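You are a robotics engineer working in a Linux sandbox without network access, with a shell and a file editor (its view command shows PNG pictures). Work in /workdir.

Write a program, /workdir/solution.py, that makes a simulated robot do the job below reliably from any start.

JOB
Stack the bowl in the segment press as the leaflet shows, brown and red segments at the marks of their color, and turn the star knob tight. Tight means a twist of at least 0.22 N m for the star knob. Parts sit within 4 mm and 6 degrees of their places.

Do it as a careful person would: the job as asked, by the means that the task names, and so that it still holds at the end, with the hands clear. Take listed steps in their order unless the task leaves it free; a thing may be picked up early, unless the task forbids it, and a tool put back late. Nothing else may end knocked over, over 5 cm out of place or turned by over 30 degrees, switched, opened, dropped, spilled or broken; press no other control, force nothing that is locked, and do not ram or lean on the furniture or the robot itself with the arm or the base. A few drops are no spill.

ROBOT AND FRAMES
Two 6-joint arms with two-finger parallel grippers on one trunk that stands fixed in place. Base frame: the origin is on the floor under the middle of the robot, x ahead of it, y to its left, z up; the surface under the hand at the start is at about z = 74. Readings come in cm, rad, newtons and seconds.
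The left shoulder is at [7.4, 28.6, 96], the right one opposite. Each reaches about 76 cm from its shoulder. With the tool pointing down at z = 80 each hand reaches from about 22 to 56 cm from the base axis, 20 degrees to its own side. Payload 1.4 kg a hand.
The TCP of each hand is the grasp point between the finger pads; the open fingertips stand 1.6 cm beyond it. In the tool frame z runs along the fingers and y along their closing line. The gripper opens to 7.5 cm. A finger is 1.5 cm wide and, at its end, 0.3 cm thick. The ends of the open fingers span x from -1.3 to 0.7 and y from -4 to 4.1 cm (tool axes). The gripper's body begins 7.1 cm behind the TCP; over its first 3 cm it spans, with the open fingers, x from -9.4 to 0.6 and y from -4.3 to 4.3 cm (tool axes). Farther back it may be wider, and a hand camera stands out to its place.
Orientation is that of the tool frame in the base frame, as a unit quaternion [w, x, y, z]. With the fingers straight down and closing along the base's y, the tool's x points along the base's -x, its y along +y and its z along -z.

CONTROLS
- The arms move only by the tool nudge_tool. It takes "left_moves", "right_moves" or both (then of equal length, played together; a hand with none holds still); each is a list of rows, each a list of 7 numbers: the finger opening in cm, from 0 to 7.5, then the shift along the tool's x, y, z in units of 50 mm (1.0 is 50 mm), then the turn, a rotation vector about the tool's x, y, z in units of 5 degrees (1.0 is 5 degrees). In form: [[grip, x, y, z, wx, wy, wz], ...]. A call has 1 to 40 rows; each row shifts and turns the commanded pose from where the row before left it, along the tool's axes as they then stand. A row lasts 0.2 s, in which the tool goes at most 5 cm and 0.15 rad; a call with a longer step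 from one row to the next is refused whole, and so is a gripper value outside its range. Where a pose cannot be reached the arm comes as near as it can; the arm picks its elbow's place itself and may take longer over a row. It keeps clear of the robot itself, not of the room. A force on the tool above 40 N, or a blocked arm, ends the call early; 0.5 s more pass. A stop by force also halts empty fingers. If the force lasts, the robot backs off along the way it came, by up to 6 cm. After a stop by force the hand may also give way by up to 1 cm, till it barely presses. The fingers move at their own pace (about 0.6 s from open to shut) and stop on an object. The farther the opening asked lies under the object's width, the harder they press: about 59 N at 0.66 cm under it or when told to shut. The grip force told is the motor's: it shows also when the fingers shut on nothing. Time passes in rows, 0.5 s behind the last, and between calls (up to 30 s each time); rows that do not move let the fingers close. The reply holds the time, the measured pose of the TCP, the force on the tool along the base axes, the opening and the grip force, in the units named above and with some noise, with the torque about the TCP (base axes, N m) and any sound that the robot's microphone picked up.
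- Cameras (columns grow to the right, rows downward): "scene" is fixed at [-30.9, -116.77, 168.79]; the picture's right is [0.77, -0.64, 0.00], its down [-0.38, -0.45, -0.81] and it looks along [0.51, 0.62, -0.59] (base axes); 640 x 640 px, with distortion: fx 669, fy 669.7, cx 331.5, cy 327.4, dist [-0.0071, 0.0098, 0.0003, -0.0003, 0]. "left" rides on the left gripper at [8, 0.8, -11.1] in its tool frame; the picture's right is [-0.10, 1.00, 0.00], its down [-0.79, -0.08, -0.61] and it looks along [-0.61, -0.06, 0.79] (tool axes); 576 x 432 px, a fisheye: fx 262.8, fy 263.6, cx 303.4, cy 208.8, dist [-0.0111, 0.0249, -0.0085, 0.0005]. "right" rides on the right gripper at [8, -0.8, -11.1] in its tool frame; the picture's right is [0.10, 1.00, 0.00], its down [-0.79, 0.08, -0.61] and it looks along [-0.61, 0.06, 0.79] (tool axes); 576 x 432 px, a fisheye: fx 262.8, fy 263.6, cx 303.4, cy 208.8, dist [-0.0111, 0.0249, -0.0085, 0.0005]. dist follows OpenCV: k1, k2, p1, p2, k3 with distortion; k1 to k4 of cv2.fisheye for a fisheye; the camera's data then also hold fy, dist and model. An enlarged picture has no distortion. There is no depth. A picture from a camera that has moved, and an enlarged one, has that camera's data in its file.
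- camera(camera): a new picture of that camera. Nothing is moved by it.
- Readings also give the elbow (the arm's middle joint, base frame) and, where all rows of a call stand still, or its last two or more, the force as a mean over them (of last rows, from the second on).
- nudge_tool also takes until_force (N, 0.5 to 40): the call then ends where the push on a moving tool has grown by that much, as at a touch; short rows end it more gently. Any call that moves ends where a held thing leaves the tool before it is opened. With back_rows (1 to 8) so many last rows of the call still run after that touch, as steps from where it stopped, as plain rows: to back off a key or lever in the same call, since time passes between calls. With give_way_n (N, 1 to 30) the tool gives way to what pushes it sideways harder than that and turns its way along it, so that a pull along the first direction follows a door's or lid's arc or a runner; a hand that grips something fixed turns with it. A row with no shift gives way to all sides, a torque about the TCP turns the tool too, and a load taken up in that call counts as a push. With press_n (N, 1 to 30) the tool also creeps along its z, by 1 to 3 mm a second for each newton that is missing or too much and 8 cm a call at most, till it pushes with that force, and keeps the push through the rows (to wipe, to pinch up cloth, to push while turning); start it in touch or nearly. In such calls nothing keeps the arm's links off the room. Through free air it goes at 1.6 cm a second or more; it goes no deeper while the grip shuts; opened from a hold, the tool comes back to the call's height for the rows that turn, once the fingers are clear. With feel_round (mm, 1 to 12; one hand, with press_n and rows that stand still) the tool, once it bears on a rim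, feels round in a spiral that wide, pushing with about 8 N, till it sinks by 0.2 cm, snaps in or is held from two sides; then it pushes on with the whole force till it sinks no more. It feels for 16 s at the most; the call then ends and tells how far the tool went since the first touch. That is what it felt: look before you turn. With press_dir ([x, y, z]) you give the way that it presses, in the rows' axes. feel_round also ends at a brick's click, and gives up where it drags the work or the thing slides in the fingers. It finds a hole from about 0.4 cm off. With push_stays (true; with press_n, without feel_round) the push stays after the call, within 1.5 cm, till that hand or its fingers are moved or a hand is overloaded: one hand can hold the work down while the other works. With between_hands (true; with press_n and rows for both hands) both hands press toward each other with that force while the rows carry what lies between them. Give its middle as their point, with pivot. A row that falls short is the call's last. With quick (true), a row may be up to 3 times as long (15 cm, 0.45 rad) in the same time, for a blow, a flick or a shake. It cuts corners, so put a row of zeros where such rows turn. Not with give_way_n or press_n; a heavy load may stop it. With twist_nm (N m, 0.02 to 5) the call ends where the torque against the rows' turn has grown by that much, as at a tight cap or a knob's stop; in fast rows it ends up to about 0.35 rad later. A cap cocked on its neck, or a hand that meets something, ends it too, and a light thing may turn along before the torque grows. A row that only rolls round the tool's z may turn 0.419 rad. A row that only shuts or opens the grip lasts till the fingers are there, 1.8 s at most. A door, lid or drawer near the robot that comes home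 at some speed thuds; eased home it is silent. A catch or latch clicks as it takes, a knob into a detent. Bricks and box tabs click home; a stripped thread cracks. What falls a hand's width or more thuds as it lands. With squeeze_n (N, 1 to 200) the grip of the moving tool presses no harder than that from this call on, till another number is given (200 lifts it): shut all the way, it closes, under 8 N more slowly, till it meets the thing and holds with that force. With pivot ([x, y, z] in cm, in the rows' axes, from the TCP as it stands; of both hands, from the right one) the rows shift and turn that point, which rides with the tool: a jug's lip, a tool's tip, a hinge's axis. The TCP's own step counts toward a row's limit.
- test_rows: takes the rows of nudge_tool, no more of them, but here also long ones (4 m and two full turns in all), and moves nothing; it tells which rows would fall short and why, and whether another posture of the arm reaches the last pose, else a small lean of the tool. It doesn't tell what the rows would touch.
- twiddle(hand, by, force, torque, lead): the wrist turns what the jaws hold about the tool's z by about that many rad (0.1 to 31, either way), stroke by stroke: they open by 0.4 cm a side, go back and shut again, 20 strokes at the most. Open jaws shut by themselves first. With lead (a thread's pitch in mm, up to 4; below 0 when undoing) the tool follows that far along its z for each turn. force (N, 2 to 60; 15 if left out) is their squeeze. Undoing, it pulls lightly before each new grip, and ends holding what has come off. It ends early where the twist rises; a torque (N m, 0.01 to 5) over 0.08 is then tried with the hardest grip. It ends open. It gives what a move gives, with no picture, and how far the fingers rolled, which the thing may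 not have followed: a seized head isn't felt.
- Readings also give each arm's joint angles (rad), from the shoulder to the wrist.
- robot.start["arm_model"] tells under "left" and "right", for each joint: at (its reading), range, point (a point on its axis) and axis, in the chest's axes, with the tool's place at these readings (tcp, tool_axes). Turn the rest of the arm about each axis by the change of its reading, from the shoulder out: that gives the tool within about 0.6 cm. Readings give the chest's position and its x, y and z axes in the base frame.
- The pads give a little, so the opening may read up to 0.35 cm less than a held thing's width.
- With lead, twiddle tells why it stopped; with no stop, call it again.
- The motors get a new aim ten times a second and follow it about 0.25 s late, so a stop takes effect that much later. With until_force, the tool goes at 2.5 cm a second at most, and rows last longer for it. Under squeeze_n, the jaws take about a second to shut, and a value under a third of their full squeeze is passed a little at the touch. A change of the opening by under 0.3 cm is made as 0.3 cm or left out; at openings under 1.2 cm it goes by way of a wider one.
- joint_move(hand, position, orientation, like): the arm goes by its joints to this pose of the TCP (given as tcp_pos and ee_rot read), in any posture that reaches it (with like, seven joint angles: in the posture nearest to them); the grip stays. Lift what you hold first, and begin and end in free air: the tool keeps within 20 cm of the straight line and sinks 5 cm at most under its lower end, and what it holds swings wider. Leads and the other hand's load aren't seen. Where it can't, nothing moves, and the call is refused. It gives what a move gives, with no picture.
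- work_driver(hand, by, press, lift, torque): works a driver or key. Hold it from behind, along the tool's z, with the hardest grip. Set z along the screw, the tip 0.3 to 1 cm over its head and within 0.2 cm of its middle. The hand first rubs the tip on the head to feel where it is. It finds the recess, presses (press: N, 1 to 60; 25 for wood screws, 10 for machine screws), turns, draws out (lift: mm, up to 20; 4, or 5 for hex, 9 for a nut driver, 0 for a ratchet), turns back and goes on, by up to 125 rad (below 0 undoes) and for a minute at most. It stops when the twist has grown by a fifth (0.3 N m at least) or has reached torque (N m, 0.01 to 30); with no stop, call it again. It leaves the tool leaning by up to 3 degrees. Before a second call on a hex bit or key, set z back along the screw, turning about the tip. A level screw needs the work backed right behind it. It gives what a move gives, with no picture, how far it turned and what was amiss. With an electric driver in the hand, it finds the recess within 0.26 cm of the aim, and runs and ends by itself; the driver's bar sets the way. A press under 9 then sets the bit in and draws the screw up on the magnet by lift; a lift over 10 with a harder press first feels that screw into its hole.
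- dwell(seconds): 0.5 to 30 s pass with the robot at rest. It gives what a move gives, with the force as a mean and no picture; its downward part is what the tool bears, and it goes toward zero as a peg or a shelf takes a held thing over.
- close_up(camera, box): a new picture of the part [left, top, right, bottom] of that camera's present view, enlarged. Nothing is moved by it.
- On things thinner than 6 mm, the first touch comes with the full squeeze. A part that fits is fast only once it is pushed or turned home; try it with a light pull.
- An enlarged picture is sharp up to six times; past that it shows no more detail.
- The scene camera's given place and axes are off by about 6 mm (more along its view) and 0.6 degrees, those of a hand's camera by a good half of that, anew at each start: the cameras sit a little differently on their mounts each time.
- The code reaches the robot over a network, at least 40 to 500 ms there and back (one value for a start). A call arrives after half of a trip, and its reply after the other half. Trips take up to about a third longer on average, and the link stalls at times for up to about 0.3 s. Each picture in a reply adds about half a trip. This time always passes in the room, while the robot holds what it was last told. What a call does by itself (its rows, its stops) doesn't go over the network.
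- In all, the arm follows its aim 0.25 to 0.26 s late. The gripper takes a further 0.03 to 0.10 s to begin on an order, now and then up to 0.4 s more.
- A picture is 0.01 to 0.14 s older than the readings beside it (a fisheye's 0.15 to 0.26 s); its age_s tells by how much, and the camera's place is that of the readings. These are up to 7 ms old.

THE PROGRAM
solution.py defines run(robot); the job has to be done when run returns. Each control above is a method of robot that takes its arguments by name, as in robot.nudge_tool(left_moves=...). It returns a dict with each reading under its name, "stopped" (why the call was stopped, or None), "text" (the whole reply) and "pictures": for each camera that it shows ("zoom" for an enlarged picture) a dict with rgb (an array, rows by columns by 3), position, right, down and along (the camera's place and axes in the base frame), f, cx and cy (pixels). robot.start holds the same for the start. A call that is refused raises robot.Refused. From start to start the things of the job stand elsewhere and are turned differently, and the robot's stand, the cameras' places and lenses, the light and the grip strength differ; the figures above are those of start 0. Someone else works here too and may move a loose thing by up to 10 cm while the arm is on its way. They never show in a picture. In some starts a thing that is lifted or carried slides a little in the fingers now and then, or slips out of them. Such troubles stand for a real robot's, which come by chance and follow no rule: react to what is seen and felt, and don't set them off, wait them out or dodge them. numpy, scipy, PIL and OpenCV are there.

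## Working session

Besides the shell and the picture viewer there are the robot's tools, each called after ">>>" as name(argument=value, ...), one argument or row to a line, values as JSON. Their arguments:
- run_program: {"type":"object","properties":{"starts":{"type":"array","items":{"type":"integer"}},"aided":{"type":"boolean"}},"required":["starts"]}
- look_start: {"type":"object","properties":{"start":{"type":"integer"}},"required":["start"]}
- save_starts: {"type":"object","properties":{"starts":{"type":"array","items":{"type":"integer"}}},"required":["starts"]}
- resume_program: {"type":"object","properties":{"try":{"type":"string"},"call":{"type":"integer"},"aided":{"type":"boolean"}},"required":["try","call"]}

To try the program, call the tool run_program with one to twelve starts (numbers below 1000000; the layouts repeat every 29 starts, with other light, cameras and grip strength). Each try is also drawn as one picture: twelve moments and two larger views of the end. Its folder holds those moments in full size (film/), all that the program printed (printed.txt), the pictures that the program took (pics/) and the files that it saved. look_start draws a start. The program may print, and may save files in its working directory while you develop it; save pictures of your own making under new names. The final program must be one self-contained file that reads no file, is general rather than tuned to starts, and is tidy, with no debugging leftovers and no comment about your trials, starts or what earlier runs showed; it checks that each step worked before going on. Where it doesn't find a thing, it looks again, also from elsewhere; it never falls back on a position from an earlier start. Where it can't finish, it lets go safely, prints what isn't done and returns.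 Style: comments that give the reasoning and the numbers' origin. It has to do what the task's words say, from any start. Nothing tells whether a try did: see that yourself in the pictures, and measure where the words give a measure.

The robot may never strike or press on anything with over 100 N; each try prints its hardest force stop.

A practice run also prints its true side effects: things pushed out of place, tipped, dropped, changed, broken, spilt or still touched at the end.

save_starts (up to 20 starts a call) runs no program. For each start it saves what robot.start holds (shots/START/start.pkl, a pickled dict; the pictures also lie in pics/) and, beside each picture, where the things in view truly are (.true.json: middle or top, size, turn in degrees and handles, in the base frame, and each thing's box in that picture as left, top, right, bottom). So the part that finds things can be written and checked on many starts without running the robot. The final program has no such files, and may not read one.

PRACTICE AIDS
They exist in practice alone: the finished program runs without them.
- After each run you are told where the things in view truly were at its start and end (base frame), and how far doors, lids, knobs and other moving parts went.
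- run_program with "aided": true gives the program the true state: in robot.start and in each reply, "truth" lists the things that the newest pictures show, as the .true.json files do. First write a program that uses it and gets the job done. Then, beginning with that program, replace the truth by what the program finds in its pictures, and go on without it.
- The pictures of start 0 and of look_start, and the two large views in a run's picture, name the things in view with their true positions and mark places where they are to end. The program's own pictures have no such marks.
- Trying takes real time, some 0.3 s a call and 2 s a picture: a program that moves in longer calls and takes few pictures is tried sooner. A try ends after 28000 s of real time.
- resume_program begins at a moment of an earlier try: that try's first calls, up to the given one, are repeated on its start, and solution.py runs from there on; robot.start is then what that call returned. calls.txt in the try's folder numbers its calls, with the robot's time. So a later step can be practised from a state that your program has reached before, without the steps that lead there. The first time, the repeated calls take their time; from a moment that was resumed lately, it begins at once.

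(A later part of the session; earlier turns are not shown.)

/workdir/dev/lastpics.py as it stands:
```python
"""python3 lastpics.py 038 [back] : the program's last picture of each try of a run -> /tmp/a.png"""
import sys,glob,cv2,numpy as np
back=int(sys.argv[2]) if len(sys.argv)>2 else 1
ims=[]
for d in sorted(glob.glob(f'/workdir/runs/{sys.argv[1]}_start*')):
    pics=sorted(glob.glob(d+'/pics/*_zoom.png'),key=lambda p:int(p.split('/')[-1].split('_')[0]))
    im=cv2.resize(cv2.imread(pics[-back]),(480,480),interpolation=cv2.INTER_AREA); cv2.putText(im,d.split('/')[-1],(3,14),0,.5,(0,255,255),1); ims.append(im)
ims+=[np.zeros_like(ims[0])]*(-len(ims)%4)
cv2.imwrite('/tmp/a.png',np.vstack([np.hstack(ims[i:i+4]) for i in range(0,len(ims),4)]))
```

>>> run_program(
  starts=[332,333,334,335,336,337,338,339,340,341,342,343],
)

```text
start 332: the program ran to its end; ended at 1739 s after 832 calls; force stops 0; side effects: none; picture: runs/043_start332/film.png
truly, at the start (base frame, cm): segment press middle [38.7, -20.0, 83.3], turned -90.0 degrees; maple segment middle [25.5, -6.3, 75.5], turned -62.0 degrees; walnut segment middle [30.4, 10.2, 76.6], turned 31.0 degrees; maple segment middle [31.5, 1.8, 76.6], turned -92.0 degrees; padauk segment middle [31.2, 25.5, 75.5], turned 178.0 degrees; maple segment middle [37.7, -5.0, 76.6], turned -89.0 degrees; walnut segment middle [38.5, 11.2, 76.6], turned -83.0 degrees; maple segment middle [37.7, 1.8, 76.6], turned -86.0 degrees; padauk segment middle [37.1, 17.2, 76.6], turned -40.0 degrees; maple segment middle [43.9, -5.0, 76.6], turned -94.0 degrees; walnut segment middle [45.9, 8.6, 76.6], turned -56.0 degrees; maple segment middle [43.9, 1.8, 76.6], turned -91.0 degrees; padauk segment middle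 [43.3, 22.3, 76.6], turned -76.0 degrees; centering spider middle [58.7, 11.3, 79.0], turned 48.0 degrees; large walnut ring middle [37.3, -40.0, 76.4], turned -90.0 degrees; middle maple ring middle [46.0, -59.2, 76.4], turned 122.0 degrees
truly, at the end (base frame, cm): segment press middle [38.7, -20.0, 83.3], turned -90.0 degrees; maple segment middle [35.4, -14.2, 79.1], turned -151.0 degrees; walnut segment middle [33.0, -16.7, 79.1], turned 59.0 degrees; maple segment middle [42.0, -25.8, 79.1], turned -150.0 degrees; padauk segment middle [44.4, -23.4, 79.1], turned -120.0 degrees; maple segment middle [45.3, -20.1, 79.1], turned -90.0 degrees; walnut segment middle [38.7, -26.6, 79.1], turned 180.0 degrees; maple segment middle [35.3, -25.7, 79.1], turned 150.0 degrees; padauk segment middle [38.7, -13.3, 79.1], turned 0.0 degrees; maple segment middle [32.1, -19.9, 79.1], turned 90.0 degrees; walnut segment middle [44.5, -16.7, 79.1], turned -60.0 degrees; maple segment middle [42.0, -14.3, 79.1], turned -31.0 degrees; padauk segment middle [33.0, -23.3, 79.1], turned 119.0 degrees; centering spider middle [37.7, -19.4, 82.2], turned 150.0 degrees; large walnut ring middle [38.7, -20.1, 81.1], turned -1.0 degrees; middle maple ring middle [38.8, -20.0, 83.0], turned 120.0 degrees

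start 333: the program ran to its end; ended at 1485 s after 896 calls; force stops 0; side effects: none; picture: runs/043_start333/film.png
truly, at the start (base frame, cm): segment press middle [33.7, -25.0, 83.3], turned -90.0 degrees; maple segment middle [20.8, -11.1, 75.5], turned -63.0 degrees; walnut segment middle [26.5, 3.6, 76.6], turned -88.0 degrees; maple segment middle [26.5, -3.2, 76.6], turned -92.0 degrees; padauk segment middle [29.7, 15.8, 76.6], turned -9.0 degrees; maple segment middle [32.7, -10.0, 76.6], turned -89.0 degrees; walnut segment middle [32.7, 3.6, 76.6], turned -93.0 degrees; maple segment middle [32.7, -3.2, 76.6], turned -86.0 degrees; padauk segment middle [32.7, 10.4, 76.6], turned -90.0 degrees; maple segment middle [38.9, -10.0, 76.6], turned -94.0 degrees; walnut segment middle [37.4, 7.4, 76.6], turned -180.0 degrees; maple segment middle [37.9, -1.6, 76.6], turned -103.0 degrees; padauk segment middle [37.3, 13.4, 76.6], turned -140.0 degrees; centering spider middle [53.1, -2.7, 79.0], turned 136.0 degrees; large walnut ring middle [32.3, -45.0, 76.4], turned -90.0 degrees; middle maple ring middle [40.0, -60.5, 76.4], turned -90.0 degrees
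truly, at the end (base frame, cm): segment press middle [33.7, -25.0, 83.3], turned -90.0 degrees; maple segment middle [30.5, -19.2, 79.1], turned -150.0 degrees; walnut segment middle [33.6, -31.6, 79.1], turned 180.0 degrees; maple segment middle [30.3, -30.7, 79.1], turned 150.0 degrees; padauk segment middle [27.9, -28.2, 79.1], turned 120.0 degrees; maple segment middle [40.3, -25.1, 79.1], turned -90.0 degrees; walnut segment middle [39.5, -21.7, 79.1], turned -61.0 degrees; maple segment middle [37.0, -30.8, 79.1], turned -150.0 degrees; padauk segment middle [39.4, -28.3, 79.1], turned -121.0 degrees; maple segment middle [27.1, -24.9, 79.1], turned 90.0 degrees; walnut segment middle [28.0, -21.6, 79.1], turned 60.0 degrees; maple segment middle [37.0, -19.3, 79.1], turned -31.0 degrees; padauk segment middle [33.8, -18.4, 79.1], turned 0.0 degrees; centering spider middle [34.7, -24.4, 82.2], turned 30.0 degrees; large walnut ring middle [33.7, -25.1, 81.1], turned -1.0 degrees; middle maple ring middle [33.7, -25.1, 83.0], turned -152.0 degrees

start 334: the program ran to its end; ended at 1659 s after 849 calls; force stops 0; side effects: none; picture: runs/043_start334/film.png
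truly, at the start (base frame, cm): segment press middle [38.7, 30.0, 83.3], turned -90.0 degrees; maple segment middle [31.5, 45.0, 76.6], turned -95.0 degrees; walnut segment middle [31.5, 58.6, 76.6], turned -88.0 degrees; maple segment middle [31.5, 51.8, 76.6], turned -92.0 degrees; padauk segment middle [29.1, 66.6, 76.6], turned -14.0 degrees; maple segment middle [37.7, 45.0, 76.6], turned -89.0 degrees; walnut segment middle [37.7, 58.6, 76.6], turned -93.0 degrees; maple segment middle [37.7, 51.8, 76.6], turned -86.0 degrees; padauk segment middle [39.0, 71.1, 76.6], turned 123.0 degrees; maple segment middle [45.5, 43.1, 76.6], turned 6.0 degrees; walnut segment middle [42.3, 60.2, 76.6], turned -9.0 degrees; maple segment middle [43.6, 55.0, 76.6], turned -11.0 degrees; padauk segment middle [46.4, 76.9, 75.2], turned 12.0 degrees; centering spider middle [56.7, 61.0, 79.0], turned -138.0 degrees; large walnut ring middle [37.3, 10.0, 76.4], turned -90.0 degrees; middle maple ring middle [45.0, -5.5, 76.4], turned -90.0 degrees
truly, at the end (base frame, cm): segment press middle [38.7, 30.0, 83.3], turned -90.0 degrees; maple segment middle [32.1, 30.1, 79.1], turned 90.0 degrees; walnut segment middle [38.7, 23.4, 79.1], turned 180.0 degrees; maple segment middle [35.3, 24.3, 79.1], turned 150.0 degrees; padauk segment middle [38.7, 36.6, 79.1], turned 0.0 degrees; maple segment middle [42.0, 35.8, 79.1], turned -30.0 degrees; walnut segment middle [44.5, 33.3, 79.1], turned -60.0 degrees; maple segment middle [42.0, 24.3, 79.1], turned -150.0 degrees; padauk segment middle [33.0, 26.7, 79.1], turned 119.0 degrees; maple segment middle [35.4, 35.7, 79.1], turned 30.0 degrees; walnut segment middle [32.9, 33.3, 79.1], turned 60.0 degrees; maple segment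 middle [45.3, 29.9, 79.1], turned -90.0 degrees; large walnut ring middle [38.8, 29.9, 81.1], turned 29.0 degrees; middle maple ring middle [38.8, 29.9, 83.0], turned -120.0 degrees; small padauk ring middle [38.7, 30.0, 84.9], turned -60.0 degrees; walnut bowl foot middle [38.7, 30.0, 87.4], turned 102.0 degrees

start 335: the program ran to its end; ended at 2012 s after 948 calls; force stops 0; side effects: none; picture: runs/043_start335/film.png
truly, at the start (base frame, cm): segment press middle [38.7, -20.0, 83.3], turned -90.0 degrees; maple segment middle [29.9, -6.6, 76.6], turned 77.0 degrees; walnut segment middle [30.0, 9.8, 76.6], turned -157.0 degrees; maple segment middle [25.9, 4.3, 75.2], turned -114.0 degrees; padauk segment middle [25.5, 16.7, 75.5], turned -112.0 degrees; maple segment middle [37.7, -5.0, 76.6], turned -89.0 degrees; walnut segment middle [36.9, 13.9, 76.6], turned 46.0 degrees; maple segment middle [37.7, 1.8, 76.6], turned -86.0 degrees; padauk segment middle [35.5, 21.9, 76.6], turned -156.0 degrees; maple segment middle [43.3, -3.1, 76.6], turned -5.0 degrees; walnut segment middle [43.9, 8.6, 76.6], turned -87.0 degrees; maple segment middle [41.9, 2.0, 76.6], turned 85.0 degrees; padauk segment middle [44.0, 20.8, 76.6], turned 14.0 degrees; centering spider middle [56.7, 3.0, 79.0], turned 161.0 degrees; large walnut ring middle [29.8, -39.3, 76.4], turned 174.0 degrees; middle maple ring middle [45.0, -55.5, 76.4], turned -90.0 degrees
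truly, at the end (base frame, cm): segment press middle [38.7, -20.0, 83.3], turned -90.0 degrees; maple segment middle [45.3, -20.0, 79.1], turned -90.0 degrees; walnut segment middle [38.7, -26.6, 79.1], turned 180.0 degrees; maple segment middle [35.4, -25.7, 79.1], turned 150.0 degrees; padauk segment middle [44.4, -23.4, 79.1], turned 60.0 degrees; maple segment middle [42.0, -25.7, 79.1], turned -150.0 degrees; walnut segment middle [33.0, -16.7, 79.1], turned 60.0 degrees; maple segment middle [32.1, -20.0, 79.1], turned 91.0 degrees; padauk segment middle [38.8, -13.4, 79.1], turned 0.0 degrees; maple segment middle [35.4, -14.3, 79.1], turned 29.0 degrees; walnut segment middle [44.5, -16.7, 79.1], turned -60.0 degrees; maple segment middle [42.0, -14.3, 79.1], turned -31.0 degrees; padauk segment middle [33.0, -23.4, 79.1], turned 120.0 degrees; centering spider middle [38.6, -21.2, 82.1], turned -91.0 degrees; large walnut ring middle [38.6, -20.0, 81.1], turned -120.0 degrees; middle maple ring middle [38.7, -20.2, 83.0], turned -150.0 degrees

start 336: the program ran to its end; ended at 2100 s after 968 calls; force stops 0; side effects: none; picture: runs/043_start336/film.png
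truly, at the start (base frame, cm): segment press middle [38.7, -20.0, 83.3], turned -90.0 degrees; maple segment middle [25.4, -6.4, 75.2], turned 93.0 degrees; walnut segment middle [31.5, 8.6, 76.6], turned -88.0 degrees; maple segment middle [31.5, 1.8, 76.6], turned -92.0 degrees; padauk segment middle [31.5, 15.4, 76.6], turned -85.0 degrees; maple segment middle [39.4, -6.0, 76.6], turned 103.0 degrees; walnut segment middle [38.9, 9.3, 76.6], turned -156.0 degrees; maple segment middle [37.7, 1.8, 76.6], turned -86.0 degrees; padauk segment middle [39.3, 25.6, 75.2], turned -13.0 degrees; maple segment middle [43.9, -5.0, 76.6], turned -94.0 degrees; walnut segment middle [43.9, 8.6, 76.6], turned -87.0 degrees; maple segment middle [43.9, 1.8, 76.6], turned -91.0 degrees; padauk segment middle [41.4, 18.2, 76.6], turned 131.0 degrees; centering spider middle [53.3, 13.8, 79.0], turned 14.0 degrees; large walnut ring middle [37.3, -40.0, 76.4], turned -90.0 degrees; middle maple ring middle [45.0, -55.5, 76.4], turned -90.0 degrees
truly, at the end (base frame, cm): segment press middle [38.7, -20.0, 83.3], turned -90.0 degrees; maple segment middle [42.1, -14.3, 79.1], turned 150.0 degrees; walnut segment middle [38.6, -26.6, 79.1], turned 180.0 degrees; maple segment middle [45.3, -20.1, 79.1], turned -90.0 degrees; padauk segment middle [33.0, -23.2, 79.1], turned 120.0 degrees; maple segment middle [35.4, -14.2, 79.1], turned 29.0 degrees; walnut segment middle [44.4, -16.7, 79.1], turned -60.0 degrees; maple segment middle [42.0, -25.8, 79.1], turned -150.0 degrees; padauk segment middle [44.4, -23.4, 79.1], turned -120.0 degrees; maple segment middle [32.1, -19.9, 79.1], turned 90.0 degrees; walnut segment middle [33.0, -16.7, 79.1], turned 60.0 degrees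; maple segment middle [35.3, -25.7, 79.1], turned 150.0 degrees; padauk segment middle [38.7, -13.4, 79.1], turned -1.0 degrees; centering spider middle [38.7, -21.1, 82.1], turned -90.0 degrees; large walnut ring middle [38.8, -20.1, 81.1], turned 59.0 degrees; middle maple ring middle [38.8, -20.0, 83.0], turned -150.0 degrees

start 337: the program ran to its end; ended at 1823 s after 888 calls; force stops 0; side effects: none; picture: runs/043_start337/film.png
truly, at the start (base frame, cm): segment press middle [43.7, -20.0, 83.3], turned -90.0 degrees; maple segment middle [36.5, -5.0, 76.6], turned -95.0 degrees; walnut segment middle [37.3, 7.6, 76.6], turned 84.0 degrees; maple segment middle [30.7, 5.2, 75.2], turned 75.0 degrees; padauk segment middle [38.8, 22.6, 76.6], turned -91.0 degrees; maple segment middle [42.7, -5.0, 76.6], turned -89.0 degrees; walnut segment middle [42.7, 8.6, 76.6], turned -93.0 degrees; maple segment middle [42.7, 1.8, 76.6], turned -86.0 degrees; padauk segment middle [45.1, 19.8, 76.6], turned -140.0 degrees; maple segment middle [48.9, -5.0, 76.6], turned -94.0 degrees; walnut segment middle [47.9, 7.4, 76.6], turned -75.0 degrees; maple segment middle [48.7, 0.4, 76.6], turned 127.0 degrees; padauk segment middle [50.9, 26.0, 75.5], turned 173.0 degrees; centering spider middle [60.0, 14.6, 79.0], turned -176.0 degrees; large walnut ring middle [42.3, -40.0, 76.4], turned -90.0 degrees; middle maple ring middle [48.0, -64.1, 76.2], turned 1.0 degrees
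truly, at the end (base frame, cm): segment press middle [43.7, -20.0, 83.3], turned -90.0 degrees; maple segment middle [37.1, -19.9, 79.1], turned 90.0 degrees; walnut segment middle [38.0, -16.7, 79.1], turned 60.0 degrees; maple segment middle [47.0, -14.3, 79.1], turned -30.0 degrees; padauk segment middle [38.0, -23.3, 79.1], turned 119.0 degrees; maple segment middle [47.0, -25.7, 79.1], turned -150.0 degrees; walnut segment middle [43.7, -26.6, 79.1], turned 180.0 degrees; maple segment middle [40.3, -25.7, 79.1], turned 150.0 degrees; padauk segment middle [43.8, -13.4, 79.1], turned 0.0 degrees; walnut segment middle [49.4, -16.7, 79.1], turned -60.0 degrees; maple segment middle [40.4, -14.2, 79.1], turned 30.0 degrees; padauk segment middle [49.4, -23.3, 79.1], turned -120.0 degrees; centering spider middle [43.7, -21.1, 82.1], turned -90.0 degrees; large walnut ring middle [43.8, -19.9, 81.1], turned 90.0 degrees; middle maple ring middle [43.8, -20.0, 83.0], turned 30.0 degrees; small padauk ring middle [43.7, -20.0, 84.9], turned -179.0 degrees

start 338: the program ran to its end; ended at 1817 s after 852 calls; force stops 0; side effects: none; picture: runs/043_start338/film.png
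truly, at the start (base frame, cm): segment press middle [37.0, 29.4, 83.3], turned -89.0 degrees; maple segment middle [29.6, 44.3, 76.6], turned -94.0 degrees; walnut segment middle [29.1, 59.4, 76.6], turned 167.0 degrees; maple segment middle [29.5, 51.1, 76.6], turned -91.0 degrees; padauk segment middle [29.3, 64.7, 76.6], turned -84.0 degrees; maple segment middle [35.8, 44.4, 76.6], turned -88.0 degrees; walnut segment middle [35.6, 58.0, 76.6], turned -92.0 degrees; maple segment middle [34.2, 53.5, 76.6], turned -174.0 degrees; padauk segment middle [35.5, 64.8, 76.6], turned -89.0 degrees; maple segment middle [42.0, 44.5, 76.6], turned -93.0 degrees; walnut segment middle [43.8, 58.5, 76.6], turned 126.0 degrees; maple segment middle [41.9, 51.3, 76.6], turned -90.0 degrees; padauk segment middle [36.7, 75.8, 75.2], turned -3.0 degrees; centering spider middle [56.6, 47.6, 79.0], turned -29.0 degrees; large walnut ring middle [40.0, 7.1, 76.4], turned -91.0 degrees; middle maple ring middle [42.9, -13.4, 76.4], turned 10.0 degrees
truly, at the end (base frame, cm): segment press middle [37.1, 29.4, 83.3], turned -89.0 degrees; maple segment middle [40.4, 23.6, 79.1], turned -149.0 degrees; walnut segment middle [42.8, 32.8, 79.1], turned -59.0 degrees; maple segment middle [33.8, 23.6, 79.1], turned 151.0 degrees; padauk segment middle [31.4, 26.0, 79.1], turned 121.0 degrees; maple segment middle [33.7, 35.1, 79.1], turned 31.0 degrees; walnut segment middle [37.1, 22.7, 79.1], turned -179.0 degrees; maple segment middle [43.7, 29.4, 79.1], turned -89.0 degrees; maple segment middle [30.5, 29.3, 79.1], turned 91.0 degrees; walnut segment middle [31.3, 32.6, 79.1], turned 61.0 degrees; maple segment middle [40.3, 35.1, 79.1], turned -29.0 degrees; padauk segment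 middle [37.0, 36.0, 79.1], turned 1.0 degrees; centering spider middle [37.1, 28.2, 82.1], turned -89.0 degrees; large walnut ring middle [37.1, 29.2, 81.1], turned 0.0 degrees; middle maple ring middle [37.2, 29.4, 83.0], turned -29.0 degrees; small padauk ring middle [37.2, 29.3, 84.9], turned -89.0 degrees

start 339: the program ran to its end; ended at 1630 s after 950 calls; force stops 0; side effects: none; picture: runs/043_start339/film.png
truly, at the start (base frame, cm): segment press middle [38.3, -22.6, 83.3], turned -83.0 degrees; maple segment middle [29.0, -9.1, 76.6], turned -94.0 degrees; walnut segment middle [28.8, 4.5, 76.6], turned -87.0 degrees; maple segment middle [30.3, -2.8, 76.6], turned 91.0 degrees; padauk segment middle [30.4, 16.9, 76.6], turned 93.0 degrees; maple segment middle [35.2, -9.1, 76.6], turned -88.0 degrees; walnut segment middle [35.0, 4.5, 76.6], turned -92.0 degrees; maple segment middle [35.1, -2.3, 76.6], turned -85.0 degrees; padauk segment middle [36.1, 9.6, 76.6], turned -11.0 degrees; maple segment middle [41.4, -9.0, 76.6], turned -93.0 degrees; walnut segment middle [42.0, 2.7, 76.6], turned 5.0 degrees; maple segment middle [41.3, -2.2, 76.6], turned -90.0 degrees; padauk segment middle [42.6, 18.5, 76.6], turned -17.0 degrees; centering spider middle [53.1, 2.2, 79.0], turned 180.0 degrees; large walnut ring middle [36.7, -43.7, 76.4], turned -2.0 degrees; middle maple ring middle [43.2, -59.4, 76.4], turned -89.0 degrees
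truly, at the end (base frame, cm): segment press middle [38.3, -22.6, 83.3], turned -83.0 degrees; maple segment middle [42.2, -28.0, 79.1], turned -143.0 degrees; walnut segment middle [43.6, -18.7, 79.1], turned -53.0 degrees; maple segment middle [34.3, -17.4, 79.1], turned 37.0 degrees; padauk segment middle [37.5, -16.1, 79.1], turned 7.0 degrees; maple segment middle [40.9, -16.6, 79.1], turned -23.0 degrees; walnut segment middle [39.1, -29.2, 79.1], turned -173.0 degrees; maple segment middle [35.6, -28.7, 79.1], turned 157.0 degrees; padauk segment middle [33.0, -26.6, 79.1], turned 127.0 degrees; walnut segment middle [32.2, -20.0, 79.1], turned 66.0 degrees; maple segment middle [31.7, -23.4, 79.1], turned 97.0 degrees; padauk segment middle [44.4, -25.3, 79.1], turned -113.0 degrees; centering spider middle [38.5, -23.8, 82.1], turned -83.0 degrees; large walnut ring middle [38.3, -22.8, 81.1], turned 96.0 degrees; middle maple ring middle [38.3, -22.7, 83.0], turned -144.0 degrees; small padauk ring middle [38.4, -22.8, 84.9], turned 96.0 degrees

start 340: the program ran to its end; ended at 1681 s after 896 calls; force stops 0; side effects: none; picture: runs/043_start340/film.png
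truly, at the start (base frame, cm): segment press middle [36.0, -20.0, 83.3], turned -90.0 degrees; maple segment middle [31.5, -5.0, 76.6], turned -95.0 degrees; walnut segment middle [31.5, 8.6, 76.6], turned -88.0 degrees; maple segment middle [32.9, 3.0, 76.6], turned -137.0 degrees; padauk segment middle [25.8, 17.3, 75.2], turned 43.0 degrees; maple segment middle [37.5, -6.9, 76.6], turned -41.0 degrees; walnut segment middle [39.0, 10.3, 76.6], turned -147.0 degrees; maple segment middle [39.1, 3.6, 76.6], turned -87.0 degrees; padauk segment middle [35.1, 20.0, 76.6], turned -110.0 degrees; maple segment middle [43.9, -5.0, 76.6], turned -94.0 degrees; walnut segment middle [43.9, 8.6, 76.6], turned -87.0 degrees; maple segment middle [43.9, 1.8, 76.6], turned -91.0 degrees; padauk segment middle [45.4, 20.2, 76.6], turned 133.0 degrees; centering spider middle [59.1, -11.1, 79.0], turned -161.0 degrees; large walnut ring middle [37.3, -40.0, 76.4], turned -90.0 degrees; middle maple ring middle [44.5, -62.1, 76.4], turned 3.0 degrees
truly, at the end (base frame, cm): segment press middle [36.0, -20.0, 83.3], turned -91.0 degrees; maple segment middle [39.2, -25.8, 79.1], turned -151.0 degrees; walnut segment middle [35.9, -26.6, 79.1], turned 179.0 degrees; maple segment middle [29.4, -19.9, 79.1], turned 89.0 degrees; padauk segment middle [41.7, -23.4, 79.1], turned -121.0 degrees; maple segment middle [32.8, -14.2, 79.1], turned 29.0 degrees; walnut segment middle [41.8, -16.8, 79.1], turned -61.0 degrees; maple segment middle [32.6, -25.7, 79.1], turned 149.0 degrees; padauk segment middle [36.1, -13.4, 79.1], turned -1.0 degrees; maple segment middle [42.6, -20.1, 79.1], turned -91.0 degrees; walnut segment middle [30.3, -16.6, 79.1], turned 59.0 degrees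; maple segment middle [39.4, -14.3, 79.1], turned -31.0 degrees; padauk segment middle [30.3, -23.2, 79.1], turned 119.0 degrees; centering spider middle [35.0, -19.5, 82.1], turned 149.0 degrees; large walnut ring middle [36.2, -20.0, 81.1], turned 58.0 degrees; middle maple ring middle [36.0, -20.1, 83.0], turned -31.0 degrees

start 341: the program ran to its end; ended at 2001 s after 971 calls; force stops 0; side effects: none; picture: runs/043_start341/film.png
truly, at the start (base frame, cm): segment press middle [38.7, -20.0, 83.3], turned -90.0 degrees; maple segment middle [25.2, -6.5, 75.2], turned -77.0 degrees; walnut segment middle [25.9, 7.7, 75.2], turned 108.0 degrees; maple segment middle [31.5, 1.8, 76.6], turned -92.0 degrees; padauk segment middle [34.0, 17.4, 76.6], turned -155.0 degrees; maple segment middle [37.7, -5.0, 76.6], turned -89.0 degrees; walnut segment middle [37.7, 8.6, 76.6], turned -93.0 degrees; maple segment middle [37.7, 1.8, 76.6], turned -86.0 degrees; padauk segment middle [39.3, 19.8, 76.6], turned 70.0 degrees; maple segment middle [43.9, -5.0, 76.6], turned -94.0 degrees; walnut segment middle [42.5, 7.3, 76.6], turned -103.0 degrees; maple segment middle [44.4, 0.6, 76.6], turned -170.0 degrees; padauk segment middle [45.5, 18.9, 76.6], turned 9.0 degrees; centering spider middle [61.3, 7.8, 79.0], turned 91.0 degrees; large walnut ring middle [37.3, -40.0, 76.4], turned -90.0 degrees; middle maple ring middle [45.0, -55.5, 76.4], turned -90.0 degrees
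truly, at the end (base frame, cm): segment press middle [38.7, -20.0, 83.3], turned -90.0 degrees; maple segment middle [42.1, -14.3, 79.1], turned 150.0 degrees; walnut segment middle [33.0, -16.6, 79.1], turned 60.0 degrees; maple segment middle [32.1, -19.9, 79.1], turned 90.0 degrees; padauk segment middle [32.9, -23.2, 79.1], turned 120.0 degrees; maple segment middle [35.4, -25.7, 79.1], turned 150.0 degrees; walnut segment middle [38.6, -26.6, 79.1], turned 180.0 degrees; maple segment middle [42.0, -25.8, 79.1], turned -150.0 degrees; padauk segment middle [44.4, -23.3, 79.1], turned -120.0 degrees; walnut segment middle [44.5, -16.7, 79.1], turned -60.0 degrees; maple segment middle [35.4, -14.2, 79.1], turned 30.0 degrees; padauk segment middle [38.7, -13.4, 79.1], turned -1.0 degrees; centering spider middle [38.7, -21.2, 82.1], turned -90.0 degrees; large walnut ring middle [38.8, -19.9, 81.1], turned 28.0 degrees; middle maple ring middle [38.6, -20.0, 83.0], turned -151.0 degrees; small padauk ring middle [38.8, -20.0, 84.9], turned -1.0 degrees

start 342: the program ran to its end; ended at 1806 s after 1036 calls; force stops 0; side effects: none; picture: runs/043_start342/film.png
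truly, at the start (base frame, cm): segment press middle [38.7, -20.0, 83.3], turned -90.0 degrees; maple segment middle [24.9, -3.5, 75.5], turned -81.0 degrees; walnut segment middle [31.5, 8.6, 76.6], turned -88.0 degrees; maple segment middle [26.3, 0.2, 75.2], turned 100.0 degrees; padauk segment middle [34.9, 21.4, 76.6], turned -137.0 degrees; maple segment middle [37.7, -5.0, 76.6], turned -89.0 degrees; walnut segment middle [37.7, 8.6, 76.6], turned -93.0 degrees; maple segment middle [37.7, 1.8, 76.6], turned -86.0 degrees; padauk segment middle [37.7, 15.4, 76.6], turned -90.0 degrees; maple segment middle [43.9, -5.0, 76.6], turned -94.0 degrees; walnut segment middle [43.9, 8.6, 76.6], turned -87.0 degrees; maple segment middle [43.9, 1.8, 76.6], turned -91.0 degrees; padauk segment middle [42.5, 24.0, 76.1], turned 38.0 degrees; centering spider middle [57.9, 7.2, 79.0], turned 149.0 degrees; large walnut ring middle [37.3, -40.0, 76.4], turned -90.0 degrees; middle maple ring middle [45.0, -55.5, 76.4], turned -90.0 degrees
truly, at the end (base frame, cm): segment press middle [38.8, -20.0, 83.3], turned -90.0 degrees; maple segment middle [35.5, -14.3, 79.1], turned 30.0 degrees; walnut segment middle [38.8, -26.6, 79.1], turned 180.0 degrees; maple segment middle [42.1, -14.3, 79.1], turned 150.0 degrees; padauk segment middle [44.5, -23.4, 79.1], turned -120.0 degrees; maple segment middle [45.4, -20.1, 79.1], turned -90.0 degrees; walnut segment middle [44.6, -16.8, 79.1], turned -60.0 degrees; maple segment middle [42.1, -25.7, 79.1], turned -151.0 degrees; padauk segment middle [33.0, -23.3, 79.1], turned 120.0 degrees; maple segment middle [35.4, -25.7, 79.1], turned 150.0 degrees; walnut segment middle [33.1, -16.7, 79.1], turned 60.0 degrees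; maple segment middle [32.2, -20.0, 79.1], turned 90.0 degrees; padauk segment middle [38.8, -13.4, 79.1], turned 0.0 degrees; centering spider middle [37.8, -19.5, 82.1], turned 150.0 degrees; large walnut ring middle [38.9, -20.0, 81.1], turned 60.0 degrees; middle maple ring middle [38.8, -20.2, 83.0], turned -151.0 degrees

start 343: the program ran to its end; ended at 1898 s after 995 calls; force stops 0; side effects: none; picture: runs/043_start343/film.png
truly, at the start (base frame, cm): segment press middle [43.7, -20.0, 83.3], turned -90.0 degrees; maple segment middle [36.5, -5.0, 76.6], turned -95.0 degrees; walnut segment middle [31.1, 10.8, 75.2], turned -106.0 degrees; maple segment middle [36.5, 1.8, 76.6], turned -92.0 degrees; padauk segment middle [31.5, 14.9, 75.2], turned -95.0 degrees; maple segment middle [43.0, -3.2, 76.6], turned 161.0 degrees; walnut segment middle [42.7, 8.6, 76.6], turned -93.0 degrees; maple segment middle [42.7, 1.8, 76.6], turned -86.0 degrees; padauk segment middle [40.2, 21.3, 76.6], turned -136.0 degrees; maple segment middle [48.9, -5.0, 76.6], turned -94.0 degrees; walnut segment middle [47.4, 12.4, 76.6], turned 67.0 degrees; maple segment middle [48.9, 1.8, 76.6], turned -91.0 degrees; padauk segment middle [48.5, 21.4, 76.6], turned 69.0 degrees; centering spider middle [66.3, 5.7, 79.0], turned 171.0 degrees; large walnut ring middle [42.3, -40.0, 76.4], turned -90.0 degrees; middle maple ring middle [49.5, -63.7, 76.3], turned 119.0 degrees
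truly, at the end (base frame, cm): segment press middle [43.7, -20.0, 83.3], turned -90.0 degrees; maple segment middle [37.0, -19.9, 79.1], turned 90.0 degrees; walnut segment middle [49.4, -16.7, 79.1], turned -61.0 degrees; maple segment middle [50.3, -20.1, 79.1], turned -90.0 degrees; padauk segment middle [49.4, -23.3, 79.1], turned 60.0 degrees; maple segment middle [47.0, -25.8, 79.1], turned -150.0 degrees; walnut segment middle [43.6, -26.6, 79.1], turned 180.0 degrees; maple segment middle [40.3, -25.7, 79.1], turned 150.0 degrees; padauk segment middle [37.9, -23.2, 79.1], turned 120.0 degrees; maple segment middle [40.4, -14.2, 79.1], turned 30.0 degrees; walnut segment middle [38.0, -16.7, 79.1], turned 59.0 degrees; maple segment middle [47.1, -14.3, 79.1], turned -30.0 degrees; padauk segment middle [43.8, -13.3, 79.1], turned 0.0 degrees; large walnut ring middle [43.8, -20.0, 81.1], turned 89.0 degrees; middle maple ring middle [43.7, -20.0, 83.0], turned 149.0 degrees; small padauk ring middle [43.6, -20.1, 84.9], turned -2.0 degrees
```

```bash
cd /workdir/dev; md5sum ../solution.py; python3 lastpics.py 043
```

```text
90bb8a90635a3618f0f29483d880380e  ../solution.py
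```

```bash
cd /workdir/dev; md5sum ../solution.py; cat ../runs/043_*/printed.txt | wc -c; ls -la /tmp/a.png
```

```text
90bb8a90635a3618f0f29483d880380e  ../solution.py
0
-rw-r--r-- 1 agent agent 3730475 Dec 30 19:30 /tmp/a.png
```

View /tmp/a.png

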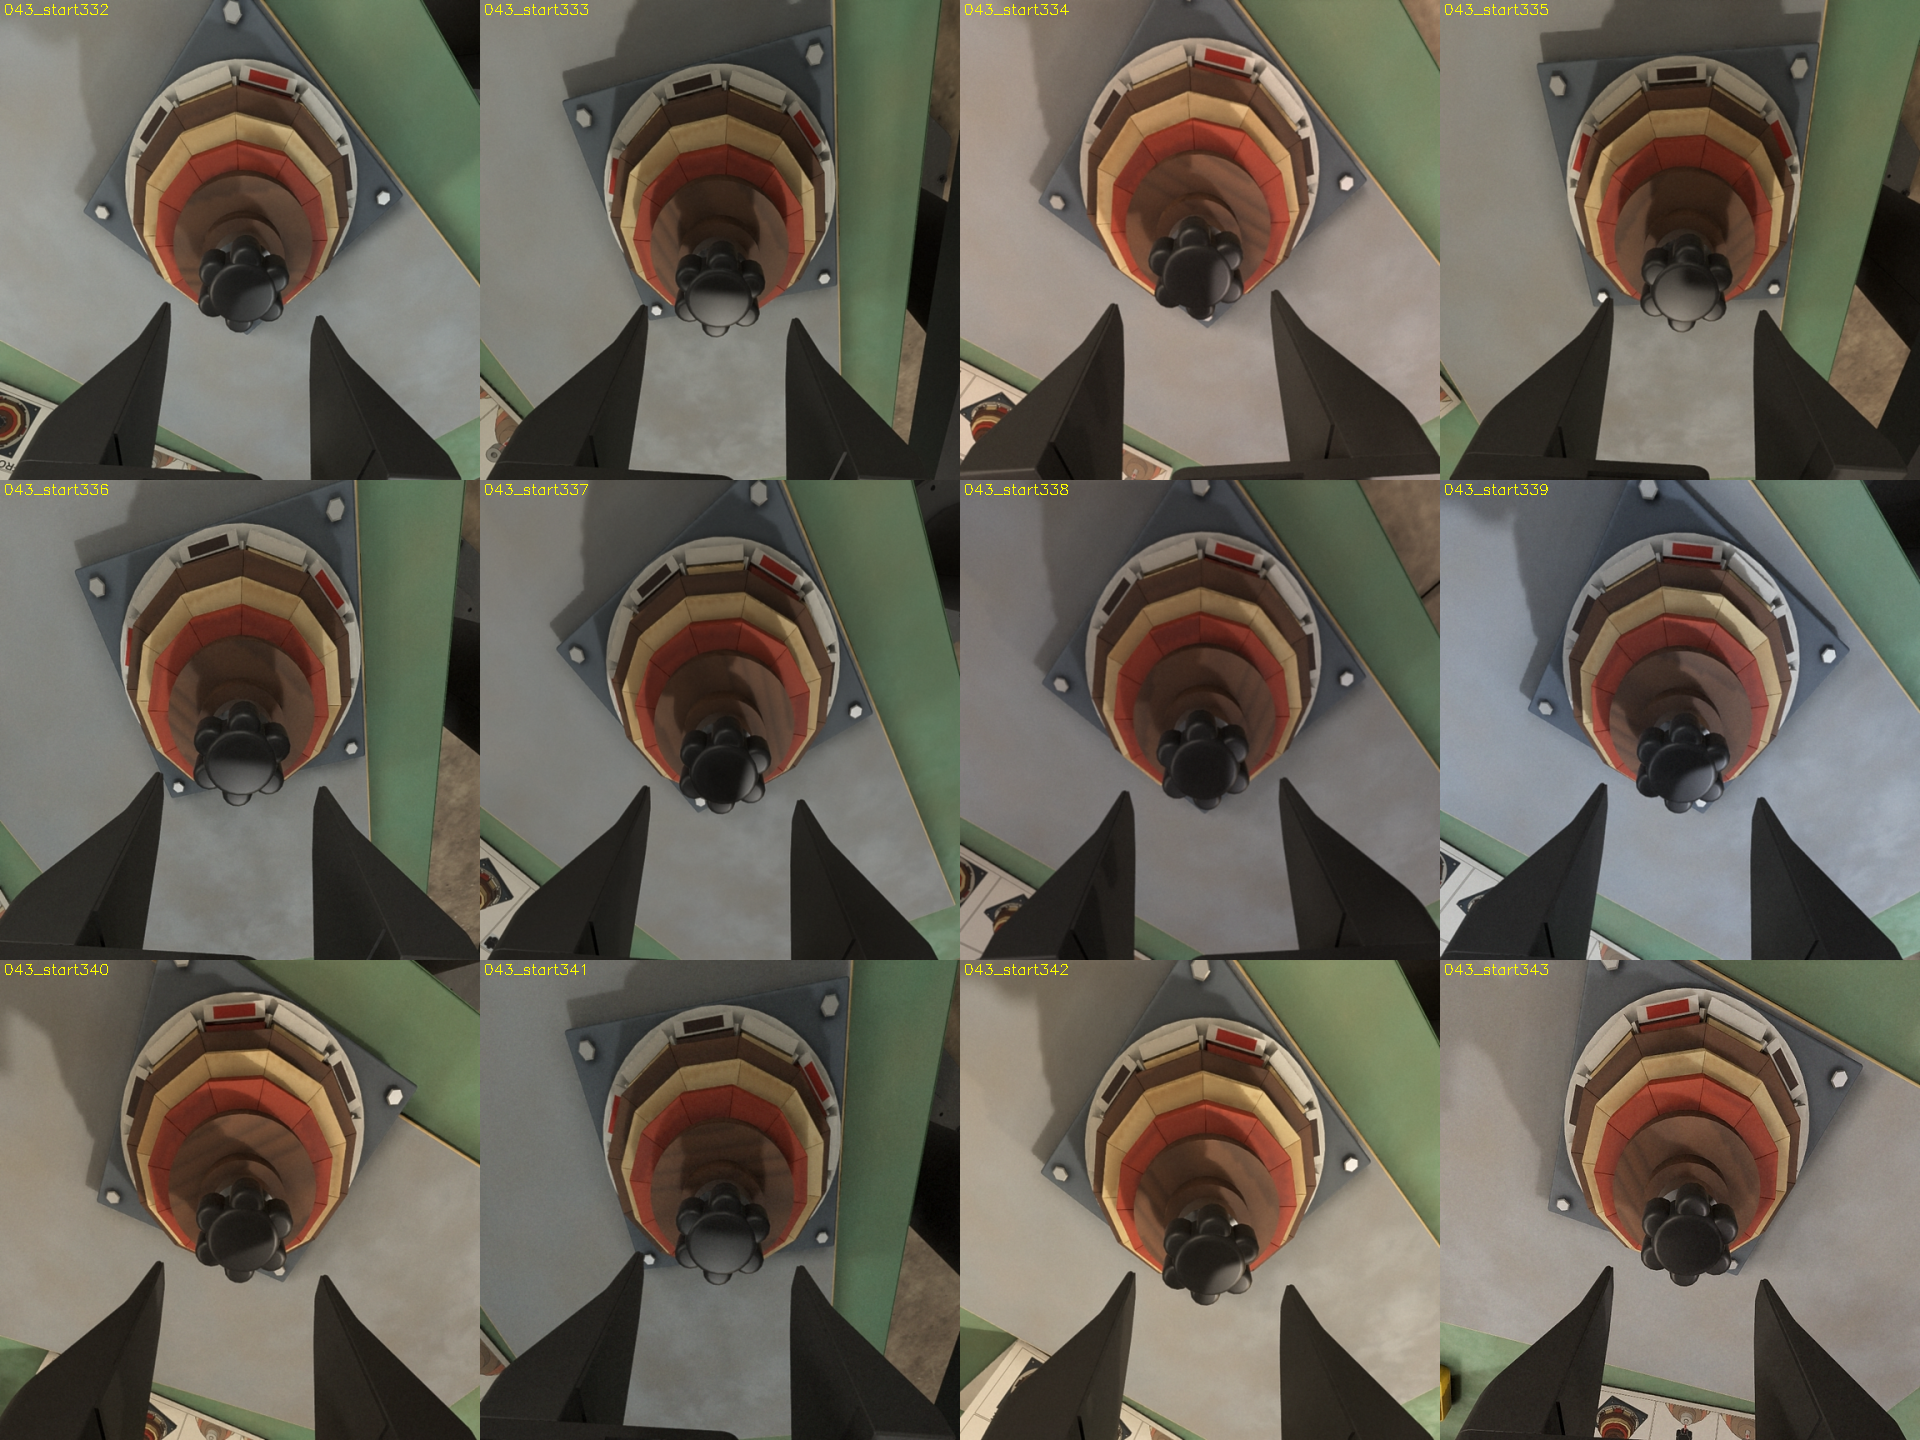

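```bash
cd /workdir && md5sum solution.py dev/solution_run043.py && python3 -c "import ast;ast.parse(open('solution.py').read());print('parses')" && ls -d runs/043_* && for d in runs/043_*; do echo "== $d: calls $(wc -l < $d/calls.txt), joint_move $(grep -c joint_move $d/calls.txt)"; head -c 600 $d/printed.txt; echo; done
```

```text
90bb8a90635a3618f0f29483d880380e  solution.py
90bb8a90635a3618f0f29483d880380e  dev/solution_run043.py
parses
runs/043_start332
runs/043_start333
runs/043_start334
runs/043_start335
runs/043_start336
runs/043_start337
runs/043_start338
runs/043_start339
runs/043_start340
runs/043_start341
runs/043_start342
runs/043_start343
== runs/043_start332: calls 832, joint_move 5

== runs/043_start333: calls 896, joint_move 8

== runs/043_start334: calls 849, joint_move 5

== runs/043_start335: calls 948, joint_move 5

== runs/043_start336: calls 968, joint_move 7

== runs/043_start337: calls 888, joint_move 5

== runs/043_start338: calls 852, joint_move 6

== runs/043_start339: calls 950, joint_move 5

== runs/043_start340: calls 896, joint_move 5

== runs/043_start341: calls 971, joint_move 7

== runs/043_start342: calls 1036, joint_move 5

== runs/043_start343: calls 995, joint_move 8
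```

```bash
cd /workdir && d=$(ls -d runs/043_* | head -1); ls $d; echo; tail -n 25 $d/calls.txt | cut -c1-260; echo; grep -n "twist_nm\|twiddle\|0\.35" solution.py | head -30
```

```text
calls.txt
film
film.png
pics
printed.txt
solution.py

808 1659.2 s nudge_tool
809 1673.5 s nudge_tool
810 1674.8 s nudge_tool
811 1681.2 s nudge_tool
812 1681.5 s close_up
813 1683.7 s nudge_tool
814 1685.4 s nudge_tool
815 1687.7 s nudge_tool
816 1700.8 s nudge_tool
817 1701.9 s joint_move
818 1703.2 s nudge_tool
819 1708.5 s nudge_tool
820 1708.9 s close_up
821 1712.0 s nudge_tool
822 1713.5 s nudge_tool
823 1715.2 s nudge_tool
824 1724.2 s nudge_tool
825 1725.2 s joint_move
826 1726.5 s nudge_tool
827 1728.8 s nudge_tool
828 1729.2 s close_up
829 1734.7 s nudge_tool
830 1735.8 s joint_move
831 1737.3 s nudge_tool
832 1738.8 s nudge_tool

235:        "walnut": (0.19, 0.1, 0.41, 0.35), "padauk": (0.58, 0.12, 1.0, 0.38), "orange": (0.56, 0.48, 0.83, 1.2),
1314:    def glide(self, goal, pace=0.35, **options):
1637:        self.gate = rim - bottom + 0.35
2043:        if best.match <= max(kept.match + doubt, 0.35):
2562:        self.wind(arm, plan.grip, plan.seat.pose[2, 3] - 0.15, ROLL, 0.6, free=False, twist_nm=0.2)
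2573:        Stops on torque leave out the joints' friction, so one at 0.35 N m is safely over the 0.22 asked for.
2595:                stopped = self.wind(arm, KNOB_GRIP, height - 0.1, roll, 0.09, free=False, twist_nm=0.35)
2598:                snug = bool(self.wind(arm, KNOB_GRIP, height - 0.1, ROLL, 0.7, free=False, twist_nm=0.15))
```

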